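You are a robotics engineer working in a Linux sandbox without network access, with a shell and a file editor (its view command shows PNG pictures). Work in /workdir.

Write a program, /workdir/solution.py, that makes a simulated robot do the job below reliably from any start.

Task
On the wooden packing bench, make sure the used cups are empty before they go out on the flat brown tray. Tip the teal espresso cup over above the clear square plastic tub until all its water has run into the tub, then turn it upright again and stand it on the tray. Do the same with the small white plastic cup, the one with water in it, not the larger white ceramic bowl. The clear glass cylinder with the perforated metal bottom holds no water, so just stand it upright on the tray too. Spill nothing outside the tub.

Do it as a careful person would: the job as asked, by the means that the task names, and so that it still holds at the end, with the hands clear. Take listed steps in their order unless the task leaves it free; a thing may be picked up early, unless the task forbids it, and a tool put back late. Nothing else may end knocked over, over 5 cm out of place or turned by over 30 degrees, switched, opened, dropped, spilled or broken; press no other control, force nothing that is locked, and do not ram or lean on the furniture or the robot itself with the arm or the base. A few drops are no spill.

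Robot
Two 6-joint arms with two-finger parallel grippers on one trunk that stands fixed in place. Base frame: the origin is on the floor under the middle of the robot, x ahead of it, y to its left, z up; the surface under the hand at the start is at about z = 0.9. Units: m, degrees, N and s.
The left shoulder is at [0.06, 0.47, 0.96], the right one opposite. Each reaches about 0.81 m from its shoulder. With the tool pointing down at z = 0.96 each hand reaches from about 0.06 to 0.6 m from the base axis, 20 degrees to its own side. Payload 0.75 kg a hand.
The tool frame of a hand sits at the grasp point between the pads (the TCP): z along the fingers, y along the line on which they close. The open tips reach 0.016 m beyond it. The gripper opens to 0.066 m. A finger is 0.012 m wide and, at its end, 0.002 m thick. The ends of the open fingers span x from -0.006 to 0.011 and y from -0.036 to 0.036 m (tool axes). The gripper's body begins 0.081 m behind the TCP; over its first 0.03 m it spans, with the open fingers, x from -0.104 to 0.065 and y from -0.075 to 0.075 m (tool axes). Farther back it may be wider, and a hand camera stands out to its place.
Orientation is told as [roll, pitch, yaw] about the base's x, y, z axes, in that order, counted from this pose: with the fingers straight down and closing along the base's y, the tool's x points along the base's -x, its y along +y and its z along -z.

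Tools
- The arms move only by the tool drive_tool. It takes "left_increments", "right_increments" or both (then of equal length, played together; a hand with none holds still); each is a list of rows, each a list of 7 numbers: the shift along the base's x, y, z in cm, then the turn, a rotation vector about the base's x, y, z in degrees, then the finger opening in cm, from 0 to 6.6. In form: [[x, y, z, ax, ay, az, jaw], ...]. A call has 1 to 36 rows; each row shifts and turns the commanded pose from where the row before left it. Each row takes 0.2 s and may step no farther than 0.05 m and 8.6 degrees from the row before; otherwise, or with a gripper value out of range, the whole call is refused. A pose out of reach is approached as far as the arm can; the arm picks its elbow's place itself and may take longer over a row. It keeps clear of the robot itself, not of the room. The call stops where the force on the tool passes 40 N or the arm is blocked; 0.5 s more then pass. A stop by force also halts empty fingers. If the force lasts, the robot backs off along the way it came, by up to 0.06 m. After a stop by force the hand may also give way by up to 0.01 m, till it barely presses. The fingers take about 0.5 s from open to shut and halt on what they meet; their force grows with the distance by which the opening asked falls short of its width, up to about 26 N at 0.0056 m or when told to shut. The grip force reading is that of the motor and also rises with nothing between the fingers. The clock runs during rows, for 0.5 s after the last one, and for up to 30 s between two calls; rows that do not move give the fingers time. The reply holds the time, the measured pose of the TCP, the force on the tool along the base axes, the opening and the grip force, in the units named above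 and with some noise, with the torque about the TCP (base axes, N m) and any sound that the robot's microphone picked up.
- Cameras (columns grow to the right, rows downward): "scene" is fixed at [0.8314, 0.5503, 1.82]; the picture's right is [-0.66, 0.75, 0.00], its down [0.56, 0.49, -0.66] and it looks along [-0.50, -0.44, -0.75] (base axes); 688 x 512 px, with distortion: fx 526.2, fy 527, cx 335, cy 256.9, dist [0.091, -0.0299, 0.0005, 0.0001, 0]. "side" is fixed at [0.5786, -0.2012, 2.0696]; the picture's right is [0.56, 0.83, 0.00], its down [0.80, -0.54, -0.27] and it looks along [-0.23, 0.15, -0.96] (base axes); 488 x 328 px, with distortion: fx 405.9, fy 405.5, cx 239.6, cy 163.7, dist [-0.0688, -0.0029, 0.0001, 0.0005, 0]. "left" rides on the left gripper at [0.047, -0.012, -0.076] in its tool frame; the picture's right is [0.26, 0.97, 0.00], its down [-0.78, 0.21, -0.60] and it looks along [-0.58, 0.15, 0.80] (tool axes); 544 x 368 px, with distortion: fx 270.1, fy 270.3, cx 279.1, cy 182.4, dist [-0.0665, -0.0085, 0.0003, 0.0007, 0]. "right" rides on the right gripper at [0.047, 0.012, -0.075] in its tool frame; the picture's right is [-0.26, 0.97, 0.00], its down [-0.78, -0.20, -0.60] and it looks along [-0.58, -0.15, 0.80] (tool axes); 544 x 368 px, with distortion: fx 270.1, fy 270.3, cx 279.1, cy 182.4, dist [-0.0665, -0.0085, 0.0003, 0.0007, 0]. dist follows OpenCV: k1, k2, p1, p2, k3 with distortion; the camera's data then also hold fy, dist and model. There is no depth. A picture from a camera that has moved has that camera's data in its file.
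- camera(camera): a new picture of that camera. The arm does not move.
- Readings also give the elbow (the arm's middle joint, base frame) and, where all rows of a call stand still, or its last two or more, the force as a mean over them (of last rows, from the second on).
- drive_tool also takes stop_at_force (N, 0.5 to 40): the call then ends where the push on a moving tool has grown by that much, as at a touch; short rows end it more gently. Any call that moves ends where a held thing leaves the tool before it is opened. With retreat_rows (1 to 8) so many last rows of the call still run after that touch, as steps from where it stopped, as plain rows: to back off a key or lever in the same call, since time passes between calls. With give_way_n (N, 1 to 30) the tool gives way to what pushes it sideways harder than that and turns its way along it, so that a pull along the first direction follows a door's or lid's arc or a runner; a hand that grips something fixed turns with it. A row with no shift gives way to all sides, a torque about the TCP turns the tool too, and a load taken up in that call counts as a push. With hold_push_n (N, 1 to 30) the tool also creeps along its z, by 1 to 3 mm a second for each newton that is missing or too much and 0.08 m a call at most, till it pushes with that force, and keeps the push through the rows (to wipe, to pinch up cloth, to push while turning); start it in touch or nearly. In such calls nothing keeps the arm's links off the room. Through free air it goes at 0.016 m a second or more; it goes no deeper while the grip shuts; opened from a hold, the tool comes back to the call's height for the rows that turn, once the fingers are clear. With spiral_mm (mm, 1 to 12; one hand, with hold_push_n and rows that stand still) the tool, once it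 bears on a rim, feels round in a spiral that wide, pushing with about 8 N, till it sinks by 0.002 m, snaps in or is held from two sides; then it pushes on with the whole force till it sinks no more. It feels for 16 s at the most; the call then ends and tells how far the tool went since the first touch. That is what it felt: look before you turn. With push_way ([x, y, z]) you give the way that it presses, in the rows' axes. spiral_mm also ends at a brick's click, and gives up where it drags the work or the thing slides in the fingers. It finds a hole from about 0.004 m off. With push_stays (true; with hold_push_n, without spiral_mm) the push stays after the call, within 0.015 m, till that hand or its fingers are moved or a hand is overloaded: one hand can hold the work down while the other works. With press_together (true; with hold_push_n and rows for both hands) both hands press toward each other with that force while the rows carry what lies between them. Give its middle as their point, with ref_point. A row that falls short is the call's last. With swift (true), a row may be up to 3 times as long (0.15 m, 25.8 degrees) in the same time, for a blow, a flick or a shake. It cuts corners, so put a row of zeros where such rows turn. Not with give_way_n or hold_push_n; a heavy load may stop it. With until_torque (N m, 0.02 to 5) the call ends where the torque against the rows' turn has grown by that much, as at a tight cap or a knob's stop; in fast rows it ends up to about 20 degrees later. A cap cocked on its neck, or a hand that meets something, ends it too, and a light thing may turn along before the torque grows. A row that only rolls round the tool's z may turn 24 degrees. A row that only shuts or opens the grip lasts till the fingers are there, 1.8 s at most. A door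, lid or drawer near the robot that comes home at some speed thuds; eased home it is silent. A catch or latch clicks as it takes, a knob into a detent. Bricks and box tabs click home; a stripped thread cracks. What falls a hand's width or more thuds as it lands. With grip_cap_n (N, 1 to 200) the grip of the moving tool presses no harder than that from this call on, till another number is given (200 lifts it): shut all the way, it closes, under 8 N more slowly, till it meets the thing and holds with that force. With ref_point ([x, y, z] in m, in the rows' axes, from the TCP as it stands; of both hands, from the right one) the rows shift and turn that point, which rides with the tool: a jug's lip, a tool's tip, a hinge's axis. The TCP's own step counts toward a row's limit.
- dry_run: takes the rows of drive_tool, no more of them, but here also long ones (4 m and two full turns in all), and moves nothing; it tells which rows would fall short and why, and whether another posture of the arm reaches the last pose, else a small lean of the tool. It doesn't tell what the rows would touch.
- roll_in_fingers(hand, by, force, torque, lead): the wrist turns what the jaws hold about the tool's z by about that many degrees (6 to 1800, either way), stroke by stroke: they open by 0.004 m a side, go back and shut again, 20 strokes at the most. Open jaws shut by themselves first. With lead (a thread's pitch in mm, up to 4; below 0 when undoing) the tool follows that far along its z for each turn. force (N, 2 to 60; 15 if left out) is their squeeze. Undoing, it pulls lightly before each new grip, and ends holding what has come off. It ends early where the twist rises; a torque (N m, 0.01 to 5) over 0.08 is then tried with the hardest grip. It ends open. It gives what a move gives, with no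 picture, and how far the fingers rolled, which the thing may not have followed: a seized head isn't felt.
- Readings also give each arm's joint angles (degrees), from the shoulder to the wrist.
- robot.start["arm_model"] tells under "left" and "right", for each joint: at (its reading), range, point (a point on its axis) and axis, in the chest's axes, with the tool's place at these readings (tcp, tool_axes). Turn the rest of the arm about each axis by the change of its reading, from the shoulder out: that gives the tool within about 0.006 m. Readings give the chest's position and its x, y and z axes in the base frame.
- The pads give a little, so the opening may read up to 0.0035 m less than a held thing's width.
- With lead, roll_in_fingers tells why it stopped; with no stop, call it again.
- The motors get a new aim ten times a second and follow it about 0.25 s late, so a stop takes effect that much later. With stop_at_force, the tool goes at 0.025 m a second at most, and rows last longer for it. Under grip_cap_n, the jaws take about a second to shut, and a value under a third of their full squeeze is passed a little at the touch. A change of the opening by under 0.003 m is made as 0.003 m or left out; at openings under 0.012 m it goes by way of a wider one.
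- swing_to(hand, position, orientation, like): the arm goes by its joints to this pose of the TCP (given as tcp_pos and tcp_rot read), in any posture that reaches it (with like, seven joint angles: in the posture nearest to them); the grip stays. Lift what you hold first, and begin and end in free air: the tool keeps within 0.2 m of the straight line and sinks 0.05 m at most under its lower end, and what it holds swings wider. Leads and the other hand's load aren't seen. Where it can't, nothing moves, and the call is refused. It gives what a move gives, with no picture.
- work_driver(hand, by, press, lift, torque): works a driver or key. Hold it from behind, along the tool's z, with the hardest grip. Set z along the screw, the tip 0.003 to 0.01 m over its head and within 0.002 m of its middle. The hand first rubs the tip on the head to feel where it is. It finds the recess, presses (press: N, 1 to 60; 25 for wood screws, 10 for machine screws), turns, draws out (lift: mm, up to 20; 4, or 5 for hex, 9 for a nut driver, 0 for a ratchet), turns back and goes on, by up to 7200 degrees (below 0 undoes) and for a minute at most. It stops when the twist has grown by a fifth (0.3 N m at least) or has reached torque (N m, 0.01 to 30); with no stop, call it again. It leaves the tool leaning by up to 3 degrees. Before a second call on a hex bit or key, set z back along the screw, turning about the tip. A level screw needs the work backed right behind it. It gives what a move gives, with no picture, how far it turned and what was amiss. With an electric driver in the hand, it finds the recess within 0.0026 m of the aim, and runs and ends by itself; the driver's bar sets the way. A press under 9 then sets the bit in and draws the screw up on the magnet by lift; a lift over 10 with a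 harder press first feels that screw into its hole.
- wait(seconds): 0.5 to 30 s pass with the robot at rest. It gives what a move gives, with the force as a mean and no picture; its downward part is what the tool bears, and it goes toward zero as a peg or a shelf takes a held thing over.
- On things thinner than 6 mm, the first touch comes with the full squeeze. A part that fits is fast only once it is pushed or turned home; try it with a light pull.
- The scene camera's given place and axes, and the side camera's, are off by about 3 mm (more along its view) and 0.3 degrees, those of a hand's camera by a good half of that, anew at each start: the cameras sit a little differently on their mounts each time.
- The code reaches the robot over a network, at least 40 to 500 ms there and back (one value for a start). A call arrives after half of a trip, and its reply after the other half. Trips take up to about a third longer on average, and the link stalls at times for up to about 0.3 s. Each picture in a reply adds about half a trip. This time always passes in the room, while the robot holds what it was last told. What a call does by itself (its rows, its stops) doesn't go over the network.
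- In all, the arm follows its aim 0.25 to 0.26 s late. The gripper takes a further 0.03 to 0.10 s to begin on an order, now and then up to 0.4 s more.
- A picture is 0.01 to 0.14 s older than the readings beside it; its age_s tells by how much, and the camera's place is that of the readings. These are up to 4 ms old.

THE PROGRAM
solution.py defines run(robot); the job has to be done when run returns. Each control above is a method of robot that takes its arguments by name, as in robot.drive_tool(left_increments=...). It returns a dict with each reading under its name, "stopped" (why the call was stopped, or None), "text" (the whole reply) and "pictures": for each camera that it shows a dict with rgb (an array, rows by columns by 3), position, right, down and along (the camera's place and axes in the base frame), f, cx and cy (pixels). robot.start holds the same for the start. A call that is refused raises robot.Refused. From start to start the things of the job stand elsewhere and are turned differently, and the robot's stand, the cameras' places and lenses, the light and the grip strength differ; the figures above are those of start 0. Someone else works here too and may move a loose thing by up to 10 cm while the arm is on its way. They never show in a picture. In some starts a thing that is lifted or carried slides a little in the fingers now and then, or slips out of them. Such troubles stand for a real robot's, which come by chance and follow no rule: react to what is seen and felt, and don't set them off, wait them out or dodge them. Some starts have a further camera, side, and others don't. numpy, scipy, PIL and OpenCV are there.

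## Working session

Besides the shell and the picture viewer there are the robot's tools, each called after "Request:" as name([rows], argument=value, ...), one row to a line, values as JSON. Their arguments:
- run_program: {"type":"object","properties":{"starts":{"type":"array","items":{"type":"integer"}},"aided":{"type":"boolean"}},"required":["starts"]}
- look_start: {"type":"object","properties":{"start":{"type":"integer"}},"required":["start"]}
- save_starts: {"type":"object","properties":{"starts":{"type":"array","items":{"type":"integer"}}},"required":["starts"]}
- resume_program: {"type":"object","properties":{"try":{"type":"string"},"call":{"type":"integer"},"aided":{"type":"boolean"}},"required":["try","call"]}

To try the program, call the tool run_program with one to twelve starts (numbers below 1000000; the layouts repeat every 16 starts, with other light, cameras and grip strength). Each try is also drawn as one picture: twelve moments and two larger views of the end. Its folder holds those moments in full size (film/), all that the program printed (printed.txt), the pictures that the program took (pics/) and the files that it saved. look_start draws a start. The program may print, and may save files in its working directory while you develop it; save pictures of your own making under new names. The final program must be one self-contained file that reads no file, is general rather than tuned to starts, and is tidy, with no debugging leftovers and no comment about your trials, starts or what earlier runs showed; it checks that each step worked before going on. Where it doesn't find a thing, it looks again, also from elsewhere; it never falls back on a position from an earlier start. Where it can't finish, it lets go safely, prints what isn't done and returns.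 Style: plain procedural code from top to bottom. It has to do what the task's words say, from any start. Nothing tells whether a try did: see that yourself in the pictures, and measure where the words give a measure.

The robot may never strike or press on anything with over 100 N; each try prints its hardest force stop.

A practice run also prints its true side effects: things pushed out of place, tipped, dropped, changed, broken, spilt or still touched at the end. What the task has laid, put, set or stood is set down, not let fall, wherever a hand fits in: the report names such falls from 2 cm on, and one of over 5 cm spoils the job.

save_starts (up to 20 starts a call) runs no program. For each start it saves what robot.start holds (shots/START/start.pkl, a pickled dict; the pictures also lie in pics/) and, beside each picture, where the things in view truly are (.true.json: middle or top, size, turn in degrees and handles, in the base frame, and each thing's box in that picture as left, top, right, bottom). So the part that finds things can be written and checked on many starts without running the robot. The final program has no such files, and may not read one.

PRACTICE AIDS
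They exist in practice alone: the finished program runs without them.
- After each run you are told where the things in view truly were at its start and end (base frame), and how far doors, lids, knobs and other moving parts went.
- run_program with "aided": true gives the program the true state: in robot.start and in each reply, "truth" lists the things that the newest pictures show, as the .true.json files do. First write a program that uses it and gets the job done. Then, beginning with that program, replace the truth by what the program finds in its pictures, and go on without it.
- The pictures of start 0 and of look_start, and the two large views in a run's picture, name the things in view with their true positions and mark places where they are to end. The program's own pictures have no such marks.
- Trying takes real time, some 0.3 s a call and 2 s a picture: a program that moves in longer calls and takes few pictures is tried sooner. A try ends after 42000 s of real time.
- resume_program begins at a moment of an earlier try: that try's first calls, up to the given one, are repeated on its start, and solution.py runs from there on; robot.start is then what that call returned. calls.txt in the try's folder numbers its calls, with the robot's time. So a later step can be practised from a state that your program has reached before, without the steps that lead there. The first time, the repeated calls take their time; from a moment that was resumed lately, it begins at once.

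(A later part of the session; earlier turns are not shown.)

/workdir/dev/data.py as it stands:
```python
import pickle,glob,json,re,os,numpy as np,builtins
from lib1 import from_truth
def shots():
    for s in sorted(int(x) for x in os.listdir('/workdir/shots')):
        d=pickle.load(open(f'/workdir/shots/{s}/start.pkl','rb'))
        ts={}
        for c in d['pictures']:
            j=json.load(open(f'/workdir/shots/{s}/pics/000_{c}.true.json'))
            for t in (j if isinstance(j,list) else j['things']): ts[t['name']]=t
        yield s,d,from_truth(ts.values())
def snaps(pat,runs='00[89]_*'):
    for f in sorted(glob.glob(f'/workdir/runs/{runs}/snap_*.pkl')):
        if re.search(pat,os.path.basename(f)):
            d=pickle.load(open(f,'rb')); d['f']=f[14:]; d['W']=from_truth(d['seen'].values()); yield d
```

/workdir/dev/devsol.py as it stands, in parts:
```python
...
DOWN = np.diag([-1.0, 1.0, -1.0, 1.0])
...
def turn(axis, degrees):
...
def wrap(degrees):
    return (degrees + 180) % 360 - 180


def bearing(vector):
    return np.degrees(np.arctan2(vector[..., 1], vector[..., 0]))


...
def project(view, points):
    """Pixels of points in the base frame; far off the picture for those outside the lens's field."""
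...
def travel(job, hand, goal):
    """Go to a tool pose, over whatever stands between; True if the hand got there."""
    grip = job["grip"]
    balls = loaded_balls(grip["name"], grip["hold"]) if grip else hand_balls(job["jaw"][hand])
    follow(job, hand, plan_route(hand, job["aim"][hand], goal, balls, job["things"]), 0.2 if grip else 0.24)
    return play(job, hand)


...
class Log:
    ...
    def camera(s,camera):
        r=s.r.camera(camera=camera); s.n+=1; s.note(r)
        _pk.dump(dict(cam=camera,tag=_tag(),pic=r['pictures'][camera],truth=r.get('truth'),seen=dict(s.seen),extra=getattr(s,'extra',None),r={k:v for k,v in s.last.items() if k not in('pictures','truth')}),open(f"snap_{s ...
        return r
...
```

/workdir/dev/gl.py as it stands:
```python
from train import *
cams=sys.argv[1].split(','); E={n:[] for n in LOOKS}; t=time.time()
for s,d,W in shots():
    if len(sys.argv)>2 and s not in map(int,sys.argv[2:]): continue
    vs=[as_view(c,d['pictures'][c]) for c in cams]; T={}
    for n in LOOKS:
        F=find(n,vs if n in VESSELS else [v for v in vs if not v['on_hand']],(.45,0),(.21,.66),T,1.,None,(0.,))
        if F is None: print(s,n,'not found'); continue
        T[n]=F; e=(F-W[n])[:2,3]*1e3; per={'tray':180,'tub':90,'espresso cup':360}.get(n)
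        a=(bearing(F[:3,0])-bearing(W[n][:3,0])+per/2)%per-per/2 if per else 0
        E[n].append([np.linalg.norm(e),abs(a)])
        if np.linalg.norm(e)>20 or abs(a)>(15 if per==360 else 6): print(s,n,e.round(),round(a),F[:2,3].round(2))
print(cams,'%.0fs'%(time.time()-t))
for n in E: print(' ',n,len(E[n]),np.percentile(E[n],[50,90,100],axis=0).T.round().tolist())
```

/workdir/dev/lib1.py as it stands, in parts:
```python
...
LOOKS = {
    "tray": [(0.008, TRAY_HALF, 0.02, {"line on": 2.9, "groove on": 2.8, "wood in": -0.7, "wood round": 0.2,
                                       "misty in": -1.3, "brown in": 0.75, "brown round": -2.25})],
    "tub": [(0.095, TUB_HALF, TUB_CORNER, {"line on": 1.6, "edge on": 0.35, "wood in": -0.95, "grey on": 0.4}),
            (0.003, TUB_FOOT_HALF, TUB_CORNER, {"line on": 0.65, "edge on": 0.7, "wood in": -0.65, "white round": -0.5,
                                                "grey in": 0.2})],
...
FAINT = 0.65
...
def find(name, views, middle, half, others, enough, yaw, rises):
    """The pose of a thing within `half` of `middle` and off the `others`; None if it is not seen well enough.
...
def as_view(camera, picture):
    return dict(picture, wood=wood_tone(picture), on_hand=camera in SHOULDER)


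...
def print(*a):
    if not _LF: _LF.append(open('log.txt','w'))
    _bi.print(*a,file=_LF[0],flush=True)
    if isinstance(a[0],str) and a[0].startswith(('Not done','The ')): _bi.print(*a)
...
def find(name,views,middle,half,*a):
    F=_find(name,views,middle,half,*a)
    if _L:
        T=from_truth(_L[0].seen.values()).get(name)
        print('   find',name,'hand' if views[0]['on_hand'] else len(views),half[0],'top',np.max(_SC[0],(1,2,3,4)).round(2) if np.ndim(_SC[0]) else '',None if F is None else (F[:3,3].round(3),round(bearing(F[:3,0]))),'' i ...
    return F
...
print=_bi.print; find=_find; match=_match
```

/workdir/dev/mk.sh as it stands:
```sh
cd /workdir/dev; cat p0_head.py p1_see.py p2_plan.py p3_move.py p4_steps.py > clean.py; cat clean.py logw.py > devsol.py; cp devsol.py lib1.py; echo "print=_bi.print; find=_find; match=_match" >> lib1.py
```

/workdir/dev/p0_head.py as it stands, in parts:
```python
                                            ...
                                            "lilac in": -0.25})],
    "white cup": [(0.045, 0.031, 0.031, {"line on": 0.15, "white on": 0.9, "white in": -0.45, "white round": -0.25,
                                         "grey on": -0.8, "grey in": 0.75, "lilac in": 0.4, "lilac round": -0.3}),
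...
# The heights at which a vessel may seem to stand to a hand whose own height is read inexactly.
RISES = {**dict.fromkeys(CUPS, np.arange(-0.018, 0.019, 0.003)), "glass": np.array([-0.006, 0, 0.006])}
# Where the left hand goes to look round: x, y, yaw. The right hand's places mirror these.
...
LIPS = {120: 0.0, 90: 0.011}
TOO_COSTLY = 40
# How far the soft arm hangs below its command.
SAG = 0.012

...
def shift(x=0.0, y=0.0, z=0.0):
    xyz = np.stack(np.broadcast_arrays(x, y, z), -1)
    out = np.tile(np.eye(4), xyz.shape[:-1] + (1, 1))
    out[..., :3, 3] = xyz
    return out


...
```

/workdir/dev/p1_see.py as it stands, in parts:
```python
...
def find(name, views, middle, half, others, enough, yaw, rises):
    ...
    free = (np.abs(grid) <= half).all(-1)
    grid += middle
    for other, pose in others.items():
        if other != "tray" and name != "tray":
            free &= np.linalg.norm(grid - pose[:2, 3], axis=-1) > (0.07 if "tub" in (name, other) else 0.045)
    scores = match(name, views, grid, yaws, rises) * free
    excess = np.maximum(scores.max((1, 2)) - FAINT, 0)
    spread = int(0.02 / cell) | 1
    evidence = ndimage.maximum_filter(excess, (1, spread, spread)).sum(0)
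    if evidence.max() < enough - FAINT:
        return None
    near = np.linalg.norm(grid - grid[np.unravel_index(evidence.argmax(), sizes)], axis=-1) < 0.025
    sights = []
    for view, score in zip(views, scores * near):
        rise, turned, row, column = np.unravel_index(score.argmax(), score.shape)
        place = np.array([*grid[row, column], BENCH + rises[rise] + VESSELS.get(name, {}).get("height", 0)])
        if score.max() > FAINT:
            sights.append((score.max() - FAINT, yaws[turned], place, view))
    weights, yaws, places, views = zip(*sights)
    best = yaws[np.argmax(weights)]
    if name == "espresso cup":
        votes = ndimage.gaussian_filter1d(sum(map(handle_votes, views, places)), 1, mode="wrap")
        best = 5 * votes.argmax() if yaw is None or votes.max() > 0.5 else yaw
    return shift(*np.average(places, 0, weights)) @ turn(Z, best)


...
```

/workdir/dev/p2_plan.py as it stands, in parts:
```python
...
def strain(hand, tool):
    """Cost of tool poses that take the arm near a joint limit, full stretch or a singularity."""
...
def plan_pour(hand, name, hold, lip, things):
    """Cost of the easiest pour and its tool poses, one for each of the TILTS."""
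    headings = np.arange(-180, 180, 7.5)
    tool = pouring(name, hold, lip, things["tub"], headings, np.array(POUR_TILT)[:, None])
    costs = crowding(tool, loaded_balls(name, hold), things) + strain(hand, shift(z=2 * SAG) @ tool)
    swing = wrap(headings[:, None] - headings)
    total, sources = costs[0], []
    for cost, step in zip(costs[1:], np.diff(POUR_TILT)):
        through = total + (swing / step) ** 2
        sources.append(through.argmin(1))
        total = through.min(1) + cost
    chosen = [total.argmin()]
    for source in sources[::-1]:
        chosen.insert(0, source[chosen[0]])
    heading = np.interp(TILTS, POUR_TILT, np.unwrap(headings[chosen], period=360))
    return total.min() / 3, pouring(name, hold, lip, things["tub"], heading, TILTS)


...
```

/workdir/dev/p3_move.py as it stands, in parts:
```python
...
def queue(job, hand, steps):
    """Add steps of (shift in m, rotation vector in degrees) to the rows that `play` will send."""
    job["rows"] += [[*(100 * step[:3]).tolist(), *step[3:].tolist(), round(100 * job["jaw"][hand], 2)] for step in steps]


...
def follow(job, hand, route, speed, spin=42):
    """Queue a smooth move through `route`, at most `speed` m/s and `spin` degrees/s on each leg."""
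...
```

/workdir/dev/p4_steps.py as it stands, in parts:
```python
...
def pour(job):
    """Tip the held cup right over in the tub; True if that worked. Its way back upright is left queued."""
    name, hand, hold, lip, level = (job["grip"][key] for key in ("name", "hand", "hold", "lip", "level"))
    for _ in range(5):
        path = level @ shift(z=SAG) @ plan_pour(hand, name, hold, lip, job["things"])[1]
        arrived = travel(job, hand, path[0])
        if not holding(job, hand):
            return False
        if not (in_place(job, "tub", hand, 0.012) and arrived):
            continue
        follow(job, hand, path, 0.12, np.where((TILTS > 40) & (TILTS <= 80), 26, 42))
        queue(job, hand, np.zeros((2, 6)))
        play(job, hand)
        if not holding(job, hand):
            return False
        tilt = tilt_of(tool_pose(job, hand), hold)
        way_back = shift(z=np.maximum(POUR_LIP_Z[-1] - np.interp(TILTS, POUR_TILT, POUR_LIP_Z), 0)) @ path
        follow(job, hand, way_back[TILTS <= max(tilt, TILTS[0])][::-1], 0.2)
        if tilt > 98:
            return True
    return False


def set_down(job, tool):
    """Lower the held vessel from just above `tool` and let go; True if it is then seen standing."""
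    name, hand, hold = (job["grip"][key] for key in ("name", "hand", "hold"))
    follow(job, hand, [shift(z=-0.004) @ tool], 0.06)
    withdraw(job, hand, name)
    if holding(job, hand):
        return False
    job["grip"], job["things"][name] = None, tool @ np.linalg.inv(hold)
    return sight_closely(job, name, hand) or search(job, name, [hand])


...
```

```bash
cd /workdir/dev; cp -r p*_*.py old/ 2>/dev/null; python3 - <<'E'
import re
def sub(f,a,b):
    s=open(f).read(); assert s.count(a)==1,(f,a,s.count(a)); open(f,'w').write(s.replace(a,b))
sub('p0_head.py','"white cup": [(0.045, 0.031, 0.031,','"white cup": [(0.045, 0.0295, 0.0295,')
sub('p0_head.py','np.arange(-0.018, 0.019, 0.003)','np.arange(-0.009, 0.01, 0.003)')
sub('p4_steps.py','''name, hand, hold, lip, level = (job["grip"][key] for key in ("name", "hand", "hold", "lip", "level"))''','''name, hand, hold, lip = (job["grip"][key] for key in ("name", "hand", "hold", "lip"))''')
sub('p4_steps.py','path = level @ shift(z=SAG) @','path = shift(z=SAG) @')
sub('p0_head.py','SAG = 0.012','SAG = 0.015')
sub('p2_plan.py','strain(hand, shift(z=2 * SAG) @ tool)','strain(hand, shift(z=SAG + 0.01) @ tool)')
sub('p4_steps.py','follow(job, hand, [shift(z=-0.004) @ tool], 0.06)','follow(job, hand, [shift(z=-0.002) @ tool], 0.06)')
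sub('p4_steps.py','queue(job, hand, np.zeros((2, 6)))','queue(job, hand, np.zeros((DRAIN_ROWS, 6)))')
sub('p0_head.py','TOO_COSTLY = 40','# Still rows in which the tipped cup drains.\nDRAIN_ROWS = 2\nTOO_COSTLY = 40')
E
sh mk.sh; cat hv.py | head -30; cat tp.py; (time python3 gl.py scene,left,right) 2>&1 | tail -15
```

```text
from train import *
n='espresso cup'
def rep(tag,vs,W,rises=(0,),half=.035):
    vv=0
    for v in vs:
        F=find(n,[v],W[n][:2,3],(half,half),{},.7,None,rises)
        if F is not None: vv=vv+handle_votes(v,F[:3,3])
    if np.isscalar(vv): return
    g=ndimage.gaussian_filter1d(vv,1,mode='wrap'); e=abs(wrap(5*g.argmax()-bearing(W[n][:3,0])))
    return (round(float(g.max()),1),int(e),tag)
for st in('far','near','left'):
    R=[rep(d['f'][:3]+d['f'][9:11],[as_view('right',d['pic'])],d['W'],RISES[n]) for d in snaps('right_esp'+st,'0[01][239]_*')]
    print(st,sorted(r[:2] for r in R if r))
for cams in(['scene'],['scene','side'],['scene','right']):
    R=[rep(s,[as_view(c,d['pictures'][c]) for c in cams],W) for s,d,W in shots()]
    print(cams,sorted(r[:2] for r in R if r)[:25],[r for r in R if r and r[1]>20])
from data import *
from lib1 import *
import sys,time
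S=[int(a) for a in sys.argv[1:]] or range(16)
def reach(h,T): return np.linalg.norm(T[...,:3,3]-HAND*T[...,:3,2]-SHOULDER[h],axis=-1).max()
for s,d,W in shots():
    if s not in S: continue
    t0=time.time(); out=[]
    todo=list(VESSELS)
    for n in VESSELS:
        todo.remove(n); h=hand_for(W[n]); full=n!='glass'; kf=[nearest_spot(k,W) for k in todo]
        hold,lip=plan_pinch(h,n,W,full,kf,[]); O={k:v for k,v in W.items() if k!=n}; G=W[n]@hold
        sl=np.degrees(np.arccos(-hold[2,2])); txt=f"{n[:3]} sl{sl:.0f} r{reach(h,G@shift(z=-.065)):.2f} c{clearance(G,hand_balls(.034),O)*1e3:.0f}"
        if full:
            c,path=plan_pour(h,n,hold,lip,O); txt+=f" pour{lip} {c:.0f} r{reach(h,shift(z=.012)@path):.3f} c{clearance(path,loaded_balls(n,hold),O).min()*1e3:.0f}"
        c,P=plan_stand(h,n,hold,O,kf); W[n]=P@np.linalg.inv(hold)
        m=TRAY_HALF-abs(local(W['tray'],W[n][:3,3])[:2])-VESSELS[n]['foot']
        out.append(txt+f" stand {c:.0f} r{reach(h,shift(z=.035)@P):.3f} c{clearance(P,loaded_balls(n,hold,.034),O)*1e3:.0f} m{m.min()*1e3:.0f}")
    print(s,' | '.join(out),'%.1fs'%(time.time()-t0))
36 white cup [-42.   3.] 0 [ 0.53 -0.48]
['scene', 'left', 'right'] 89s
  tray 56 [[7.0, 11.0, 18.0], [0.0, 0.0, 2.0]]
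  tub 56 [[5.0, 10.0, 15.0], [1.0, 2.0, 4.0]]
  espresso cup 56 [[6.0, 11.0, 15.0], [2.0, 4.0, 7.0]]
  white cup 56 [[6.0, 14.0, 43.0], [0.0, 0.0, 0.0]]
  glass 56 [[6.0, 11.0, 16.0], [0.0, 0.0, 0.0]]

real	1m29.883s
user	1m19.042s
sys	0m9.598s
```

```bash
cd /workdir/dev; cat gl.py; cat > g36.py <<'E'
from data import *
import lib1
from lib1 import *
for s,d,W in shots():
    if s not in (36,4,20,52): continue
    for R in (0.031,0.030,0.0295):
        b=LOOKS['white cup'][0]; LOOKS['white cup'][0]=(b[0],R,R,b[3])
        out=[]
        for c in ('scene','right'):
            v=as_view(c,d['pictures'][c]); sc=[]
            m=lib1.match
            def mm(*a): r=m(*a); sc.append(r.max()); return r
            lib1.match=mm
            F=find('white cup',[v],W['white cup'][:2,3],(.08,.08),{},.7,None,(0,)); lib1.match=m
            out.append((c,round(float(sc[0]),2),None if F is None else ((F-W['white cup'])[:2,3]*1e3).round()))
        print(s,R,out)
E
python3 g36.py
```

```text
from train import *
cams=sys.argv[1].split(','); E={n:[] for n in LOOKS}; t=time.time()
for s,d,W in shots():
    if len(sys.argv)>2 and s not in map(int,sys.argv[2:]): continue
    vs=[as_view(c,d['pictures'][c]) for c in cams]; T={}
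    for n in LOOKS:
        F=find(n,vs if n in VESSELS else [v for v in vs if not v['on_hand']],(.45,0),(.21,.66),T,1.,None,(0.,))
        if F is None: print(s,n,'not found'); continue
        T[n]=F; e=(F-W[n])[:2,3]*1e3; per={'tray':180,'tub':90,'espresso cup':360}.get(n)
        a=(bearing(F[:3,0])-bearing(W[n][:3,0])+per/2)%per-per/2 if per else 0
        E[n].append([np.linalg.norm(e),abs(a)])
        if np.linalg.norm(e)>20 or abs(a)>(15 if per==360 else 6): print(s,n,e.round(),round(a),F[:2,3].round(2))
print(cams,'%.0fs'%(time.time()-t))
for n in E: print(' ',n,len(E[n]),np.percentile(E[n],[50,90,100],axis=0).T.round().tolist())
4 0.031 [('scene', 1.45, array([5., 3.])), ('right', 0.99, array([-47.,   0.]))]
4 0.03 [('scene', 1.51, array([5., 3.])), ('right', 1.05, array([-45.,  -0.]))]
4 0.0295 [('scene', 1.52, array([5., 3.])), ('right', 1.1, array([-45.,   3.]))]
20 0.031 [('scene', 1.46, array([ 2., -5.])), ('right', 1.3, array([-45.,   3.]))]
20 0.03 [('scene', 1.52, array([ 2., -5.])), ('right', 1.42, array([-42.,   5.]))]
20 0.0295 [('scene', 1.52, array([ 2., -5.])), ('right', 1.5, array([-42.,   5.]))]
36 0.031 [('scene', 1.31, array([ 7., -3.])), ('right', 1.2, array([-45.,   0.]))]
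36 0.03 [('scene', 1.34, array([ 7., -3.])), ('right', 1.32, array([-45.,   2.]))]
36 0.0295 [('scene', 1.34, array([ 7., -3.])), ('right', 1.41, array([-42.,   3.]))]
52 0.031 [('scene', 1.43, array([7., 8.])), ('right', 1.15, array([-42.,   3.]))]
52 0.03 [('scene', 1.47, array([7., 8.])), ('right', 1.26, array([-40.,   5.]))]
52 0.0295 [('scene', 1.49, array([7., 7.])), ('right', 1.34, array([-40.,   5.]))]
```

```bash
cd /workdir/dev; cat > ed.py <<'E'
def sub(f,a,b):
    s=open(f).read(); assert s.count(a)==1,(f,a,s.count(a)); open(f,'w').write(s.replace(a,b))
E
python3 - <<'E'
from ed import sub
sub('p1_see.py','''    evidence = ndimage.maximum_filter(excess, (1, spread, spread)).sum(0)
    if evidence.max() < enough - FAINT:
        return None
''','''    votes = ndimage.maximum_filter(excess, (1, spread, spread))
    trust = [0.5 if view["on_hand"] else 1 for view in views]
    evidence = np.tensordot(trust, votes, 1) * (votes.sum(0) >= enough - FAINT)
    if not evidence.any():
        return None
''')
sub('p1_see.py','''    for view, score in zip(views, scores * near):''','''    for view, weight, score in zip(views, trust, scores * near):''')
sub('p1_see.py','''sights.append((score.max() - FAINT, yaws[turned], place, view))''','''sights.append((weight * (score.max() - FAINT), yaws[turned], place, view))''')
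E
sh mk.sh; nproc; (python3 gl.py scene,left,right > g1.txt & python3 gl.py scene,side,left,right > g2.txt & python3 gl.py scene > g3.txt & wait); cat g1.txt g2.txt g3.txt
```

```text
2
['scene', 'left', 'right'] 133s
  tray 56 [[7.0, 11.0, 18.0], [0.0, 0.0, 2.0]]
  tub 56 [[5.0, 10.0, 15.0], [1.0, 2.0, 4.0]]
  espresso cup 56 [[6.0, 9.0, 11.0], [2.0, 4.0, 7.0]]
  white cup 56 [[6.0, 11.0, 13.0], [0.0, 0.0, 0.0]]
  glass 56 [[6.0, 10.0, 16.0], [0.0, 0.0, 0.0]]
['scene', 'side', 'left', 'right'] 146s
  tray 56 [[5.0, 9.0, 11.0], [0.0, 0.0, 2.0]]
  tub 56 [[3.0, 5.0, 6.0], [1.0, 2.0, 4.0]]
  espresso cup 56 [[4.0, 7.0, 9.0], [1.0, 3.0, 6.0]]
  white cup 56 [[4.0, 6.0, 12.0], [0.0, 0.0, 0.0]]
  glass 56 [[3.0, 6.0, 7.0], [0.0, 0.0, 0.0]]
8 glass not found
19 espresso cup [ -7. -12.] 18 [ 0.43 -0.43]
21 espresso cup [-12.  -3.] 161 [ 0.34 -0.46]
47 glass not found
['scene'] 128s
  tray 56 [[7.0, 11.0, 18.0], [0.0, 0.0, 2.0]]
  tub 56 [[5.0, 10.0, 15.0], [1.0, 2.0, 4.0]]
  espresso cup 56 [[5.0, 11.0, 19.0], [2.0, 4.0, 161.0]]
  white cup 56 [[5.0, 11.0, 17.0], [0.0, 0.0, 0.0]]
  glass 54 [[5.0, 9.0, 16.0], [0.0, 0.0, 0.0]]
```

```bash
cd /workdir/dev; cat > peek.py <<'E'

# ---- experiment: look straight down into the cups
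HIDE_SIDE=False
def peek(job,name,label):
    hand='right'; rim=job['things'][name][:3,3]; best=None
    for hd in np.arange(-180,180,15):
        for pitch in (12,18,24):
            T=turn(Z,hd)@turn(Y,pitch)@DOWN; T[:3,3]=rim+[0,0,.15]-T[:3,:3]@[.047,.012,-.075]
            c=strain(hand,T)+(24-pitch)/6+abs(wrap(hd-bearing(-job['aim'][hand][:3,0])))/60
            if best is None or c<best[0]: best=(c,T)
    job['jaw'][hand]=.066
    follow(job,hand,[shift(z=.04)@job['aim'][hand]],.14); travel(job,hand,best[1])
    p=job['robot'].r.camera(camera=hand)['pictures'][hand]
    u,v=project(p,rim)
    cv2.imwrite(f'peek_{name[:3]}_{label}.png',cv2.getRectSubPix(np.ascontiguousarray(p['rgb'][...,::-1]),(170,170),(float(u),float(v))))
_pa=put_away
class Done(Exception): pass
def put_away(job,name):
    global POUR_TILT,POUR_LIP_Z,TILTS,DRAIN_ROWS
    if name=='glass': raise Done
    _pa(job,name); peek(job,name,'a')
    if name=='white cup': raise Done
    old=POUR_TILT,POUR_LIP_Z,TILTS,DRAIN_ROWS
    POUR_TILT=[0,30,48,62,75,90,120]; POUR_LIP_Z=[1.078,0.99,0.972,0.966,0.971,0.984,1.015]; TILTS=np.arange(0,121,2); DRAIN_ROWS=15
    job['full'].append(name); job['stood'].remove(name)
    _pa(job,name); peek(job,name,'b')
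    POUR_TILT,POUR_LIP_Z,TILTS,DRAIN_ROWS=old
_run2=run
def run(robot):
    try: _run2(robot)
    except Done: pass
E
cat devsol.py peek.py > ../solution.py; cat mock.py | head -70; python3 mock.py 0 2>&1 | tail -5
```

```text
# kinematic smoke test with stubbed perception: python3 mock.py [fuzz] START...
import sys,pickle,json,os,numpy as np,copy,time,random
from scipy.spatial.transform import Rotation as R
sys.path.insert(0,'/workdir/dev')
from lib1 import from_truth,shift,turn,DOWN,VESSELS,BENCH
FUZZ='fuzz' in sys.argv
class M:
    class Refused(Exception): pass
    def __init__(s,n):
        s.start=pickle.load(open(f'/workdir/shots/{n}/start.pkl','rb')); ts={}
        for c in s.start['pictures']:
            j=json.load(open(f'/workdir/shots/{n}/pics/000_{c}.true.json'))
            for t in (j if isinstance(j,list) else j['things']): ts[t['name']]=t
        s.W=from_truth(ts.values()); s.r=copy.deepcopy({k:v for k,v in s.start.items() if k!='pictures'}); s.r['text']=''; s.r['stopped']=None; s.held={}; s.calls=0; s.tips=[]
    def drive_tool(s,**k):
        s.calls+=1; s.r['stopped']=None
        for h in('left','right'):
            if h+'_increments' not in k: continue
            rows=k[h+'_increments']; json.dumps(rows)
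            assert 1<=len(rows)<=36
            stop=random.randrange(len(rows)) if FUZZ and random.random()<.1 else -1
            for i,row in enumerate(rows):
                assert np.linalg.norm(row[:3])<=5 and np.linalg.norm(row[3:6])<=8.6 and 0<=row[6]<=6.6,row
                p=np.array(s.r[h+'_tcp_pos'])+np.array(row[:3])/100; q=R.from_rotvec(row[3:6],degrees=True)*R.from_euler('xyz',s.r[h+'_tcp_rot'],degrees=True)
                s.r[h+'_tcp_pos']=p.round(6).tolist(); s.r[h+'_tcp_rot']=q.as_euler('xyz',degrees=True).round(4).tolist(); s.r['time_s']+=.2
                T=shift(*p); T[:3,:3]=q.as_matrix()
                if row[6]==0 and h not in s.held and s.r[h+'_finger_gap']>.02:
                    n=min(VESSELS,key=lambda n:np.linalg.norm(s.W[n][:3,3]-p)); s.r['time_s']+=.4
                    if np.linalg.norm(s.W[n][:3,3]-p)<.05: s.held[h]=(n,np.linalg.inv(T)@s.W[n])
                if row[6]>0 and h in s.held:
                    n=s.held.pop(h)[0]; s.r['time_s']+=.3; z=s.W[n][2,3]-BENCH-VESSELS[n]['height']
                    if z>.02 or s.W[n][2,2]<.98: print('  DROPPED',n,round(z,3))
                    s.W[n]=shift(*s.W[n][:2,3],BENCH+VESSELS[n]['height'])@turn(2,np.degrees(np.arctan2(s.W[n][1,0],s.W[n][0,0])))
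                s.r[h+'_finger_gap']=.003 if h in s.held else row[6]/100
                if h in s.held:
                    n,o=s.held[h]; s.W[n]=T@o
                    if s.W[n][2,2]<.7:
                        if np.linalg.norm(s.W[n][:2,3]-s.W['tub'][:2,3])>.06: print('  TIPPED OUTSIDE',n)
                        if n not in [t[0] for t in s.tips]: s.tips.append((n,round(s.r['time_s'])))
                if i==stop:
                    s.r['stopped']='stop'
                    if h in s.held and random.random()<.3:
                        n=s.held.pop(h)[0]; s.W[n]=shift(*s.W[n][:2,3],BENCH+VESSELS[n]['height']); s.r[h+'_finger_gap']=0.
                    break
        if FUZZ and random.random()<.06:
            n=random.choice(list(s.W))
            if n not in [v[0] for v in s.held.values()] and s.r[h+'_tcp_pos'][2]>.99 and n!='tray' and not s.tips: s.W[n]=shift(*np.random.uniform(-.05,.05,2))@s.W[n]
        s.r['time_s']=round(s.r['time_s']+.8,1); return copy.deepcopy(s.r)
    def camera(s,camera): s.r['time_s']+=.4; return dict(pictures={camera:s.start['pictures'][camera]})
    def find(s,name,views,middle,half,*a):
        T=s.W[name]
        if (abs(T[:2,3]-middle)>half).any() or (FUZZ and random.random()<.15): return None
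        T=shift(*np.random.normal(0,.002,2))@T
        if name in('glass','white cup'): T=shift(*T[:3,3])@turn(2,a[2] or 0)
        return T
os.makedirs('/tmp/mock',exist_ok=True); os.chdir('/tmp/mock')
for n in sys.argv[1:]:
    if n=='fuzz': continue
    m=M(n); t=time.time(); G={}; exec(open('/workdir/solution.py').read(),G); G['_find' if '_find' in G else 'find']=m.find; G['run'](m)
    print(n,'robot s',round(m.r['time_s']),'calls',m.calls,'cpu',round(time.time()-t,1),m.tips,'HELD' if m.held else '',[k for k in VESSELS if (abs((np.linalg.inv(m.W['tray'])@m.W[k])[:2,3])>[.1,.145]).any()])
    os.system('rm -f /tmp/mock/*.pkl')
0 robot s 122 calls 25 cpu 0.9 [('espresso cup', 16), ('white cup', 101)]  ['glass']
```

Request:
run_program(starts=[108,109,110,111], aided=true)

```text
start 108: the program ran to its end; ended at 101 s after 48 calls; force stops 0; side effects: something was spilt; picture: runs/015_start108/film.png
truly, at the start (base frame, m): espresso cup middle [0.292, -0.433, 0.928], turned -10.0 degrees; food tub middle [0.39, -0.2, 0.947], turned 90.0 degrees; serving tray middle [0.38, 0.07, 0.908], turned 90.0 degrees; powder measure middle [0.43, -0.377, 0.923], turned -69.0 degrees; grounds cylinder middle [0.335, 0.354, 0.942], turned -47.0 degrees; passed stamp middle [0.55, -0.475, 0.935], turned -90.0 degrees; decaf stamp middle [0.55, -0.4, 0.935], turned -90.0 degrees; bench brush middle [0.55, 0.42, 0.907], turned -82.0 degrees; cupping bowl middle [0.58, 0.61, 0.931], turned -90.0 degrees; probe thermometer middle [0.549, 0.193, 0.909], turned -100.0 degrees; ink pad middle [0.67, -0.52, 0.908], turned -90.0 degrees; cupping bowl middle [0.58, 0.715, 0.931], turned -90.0 degrees; index card middle [0.58, -0.24, 0.901], turned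 -87.0 degrees
truly, at the end (base frame, m): espresso cup middle [0.447, -0.043, 0.932], turned -28.0 degrees; food tub middle [0.39, -0.2, 0.947], turned 90.0 degrees; serving tray middle [0.381, 0.071, 0.908], turned 90.0 degrees; powder measure middle [0.32, -0.028, 0.927], turned -48.0 degrees; grounds cylinder middle [0.335, 0.354, 0.942], turned -47.0 degrees; dosing cup middle [0.61, 0.0, 0.933], turned -90.0 degrees; index card middle [0.58, -0.24, 0.901], turned -87.0 degrees; bench brush middle [0.55, 0.42, 0.907], turned -82.0 degrees; caddy tin middle [0.69, -0.12, 0.96], turned -90.0 degrees; cupping bowl middle [0.58, 0.61, 0.931], turned -90.0 degrees; probe thermometer middle [0.549, 0.193, 0.909], turned -100.0 degrees; roasted bean jar middle [0.71, 0.1, 0.95], turned -90.0 degrees; decaf stamp middle [0.55, -0.4, 0.935], turned -90.0 degrees; index card middle [0.69, -0.24, 0.901], turned -84.0 degrees; cupping bowl middle [0.58, 0.715, 0.931], turned -90.0 degrees

start 109: the program ran to its end; ended at 101 s after 50 calls; force stops 0; side effects: none; picture: runs/015_start109/film.png
truly, at the start (base frame, m): espresso cup middle [0.413, -0.466, 0.928], turned 96.0 degrees; food tub middle [0.49, -0.3, 0.947], turned 90.0 degrees; serving tray middle [0.48, -0.03, 0.908], turned 90.0 degrees; powder measure middle [0.554, -0.538, 0.923], turned -55.0 degrees; grounds cylinder middle [0.435, 0.224, 0.942], turned 162.0 degrees; decaf stamp middle [0.65, -0.5, 0.935], turned -90.0 degrees; passed stamp middle [0.65, -0.575, 0.935], turned -90.0 degrees; cupping bowl middle [0.68, 0.51, 0.931], turned -90.0 degrees
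truly, at the end (base frame, m): espresso cup middle [0.404, 0.012, 0.932], turned 174.0 degrees; food tub middle [0.49, -0.3, 0.947], turned 90.0 degrees; serving tray middle [0.48, -0.03, 0.908], turned 90.0 degrees; powder measure middle [0.406, -0.145, 0.927], turned -10.0 degrees; grounds cylinder middle [0.435, 0.224, 0.942], turned 162.0 degrees; dosing cup middle [0.71, -0.1, 0.933], turned -90.0 degrees; index card middle [0.68, -0.34, 0.901], turned -87.0 degrees; caddy tin middle [0.79, -0.22, 0.96], turned -90.0 degrees; probe thermometer middle [0.649, 0.093, 0.909], turned -100.0 degrees; decaf stamp middle [0.65, -0.5, 0.935], turned -90.0 degrees; index card middle [0.79, -0.34, 0.901], turned -84.0 degrees; cupping bowl middle [0.68, 0.51, 0.931], turned -90.0 degrees
truly, parts that move: print key slides from 0 (shut) to 3 (open) mm: -0 at the start, -0 to -0 on the way, -0 at the end

start 110: the program ran to its end; ended at 108 s after 48 calls; force stops 0; side effects: none; picture: runs/015_start110/film.png
truly, at the start (base frame, m): espresso cup middle [0.393, -0.419, 0.928], turned -27.0 degrees; food tub middle [0.428, -0.277, 0.947], turned 179.0 degrees; serving tray middle [0.43, 0.02, 0.908], turned 90.0 degrees; powder measure middle [0.505, -0.482, 0.923], turned -79.0 degrees; grounds cylinder middle [0.422, 0.311, 0.942], turned 40.0 degrees; decaf stamp middle [0.6, -0.45, 0.935], turned -90.0 degrees; passed stamp middle [0.6, -0.525, 0.935], turned -90.0 degrees; bench brush middle [0.6, 0.37, 0.907], turned -82.0 degrees; cupping bowl middle [0.63, 0.56, 0.931], turned -90.0 degrees; cupping bowl middle [0.63, 0.665, 0.931], turned -90.0 degrees
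truly, at the end (base frame, m): espresso cup middle [0.475, -0.095, 0.932], turned -67.0 degrees; food tub middle [0.428, -0.277, 0.947], turned 179.0 degrees; serving tray middle [0.431, 0.021, 0.908], turned 90.0 degrees; powder measure middle [0.363, -0.073, 0.927], turned -30.0 degrees; grounds cylinder middle [0.422, 0.311, 0.942], turned 40.0 degrees; dosing cup middle [0.66, -0.05, 0.933], turned -90.0 degrees; index card middle [0.63, -0.29, 0.901], turned -87.0 degrees; probe thermometer middle [0.599, 0.143, 0.909], turned -100.0 degrees; caddy tin middle [0.74, -0.17, 0.96], turned -90.0 degrees; bench brush middle [0.6, 0.37, 0.907], turned -82.0 degrees; cupping bowl middle [0.63, 0.56, 0.931], turned -90.0 degrees; roasted bean jar middle [0.76, 0.05, 0.95], turned -90.0 degrees; decaf stamp middle [0.6, -0.45, 0.935], turned -90.0 degrees; cupping bowl middle [0.63, 0.665, 0.931], turned -90.0 degrees; index card middle [0.74, -0.29, 0.901], turned -84.0 degrees

start 111: the program ran to its end; ended at 133 s after 121 calls; force stops 0; side effects: something was spilt; picture: runs/015_start111/film.png
truly, at the start (base frame, m): espresso cup middle [0.387, -0.414, 0.928], turned 143.0 degrees; food tub middle [0.458, -0.153, 0.947], turned -177.0 degrees; serving tray middle [0.4, 0.199, 0.908], turned -91.0 degrees; powder measure middle [0.459, -0.276, 0.923], turned 1.0 degrees; grounds cylinder middle [0.355, 0.458, 0.942], turned -17.0 degrees; passed stamp middle [0.6, -0.425, 0.935], turned -90.0 degrees; bench brush middle [0.6, 0.47, 0.907], turned -82.0 degrees; decaf stamp middle [0.6, -0.35, 0.935], turned -90.0 degrees; probe thermometer middle [0.599, 0.243, 0.909], turned -100.0 degrees; cupping bowl middle [0.63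, 0.66, 0.931], turned -90.0 degrees
truly, at the end (base frame, m): espresso cup middle [0.448, 0.062, 0.932], turned -83.0 degrees; food tub middle [0.458, -0.153, 0.947], turned -177.0 degrees; serving tray middle [0.4, 0.199, 0.908], turned -91.0 degrees; powder measure middle [0.337, 0.078, 0.927], turned 8.0 degrees; grounds cylinder middle [0.355, 0.458, 0.942], turned -17.0 degrees; dosing cup middle [0.66, 0.05, 0.933], turned -90.0 degrees; probe thermometer middle [0.599, 0.243, 0.909], turned -100.0 degrees; bench brush middle [0.6, 0.47, 0.907], turned -82.0 degrees; index card middle [0.63, -0.19, 0.901], turned -87.0 degrees; caddy tin middle [0.74, -0.07, 0.96], turned -90.0 degrees; cupping bowl middle [0.63, 0.66, 0.931], turned -90.0 degrees
```

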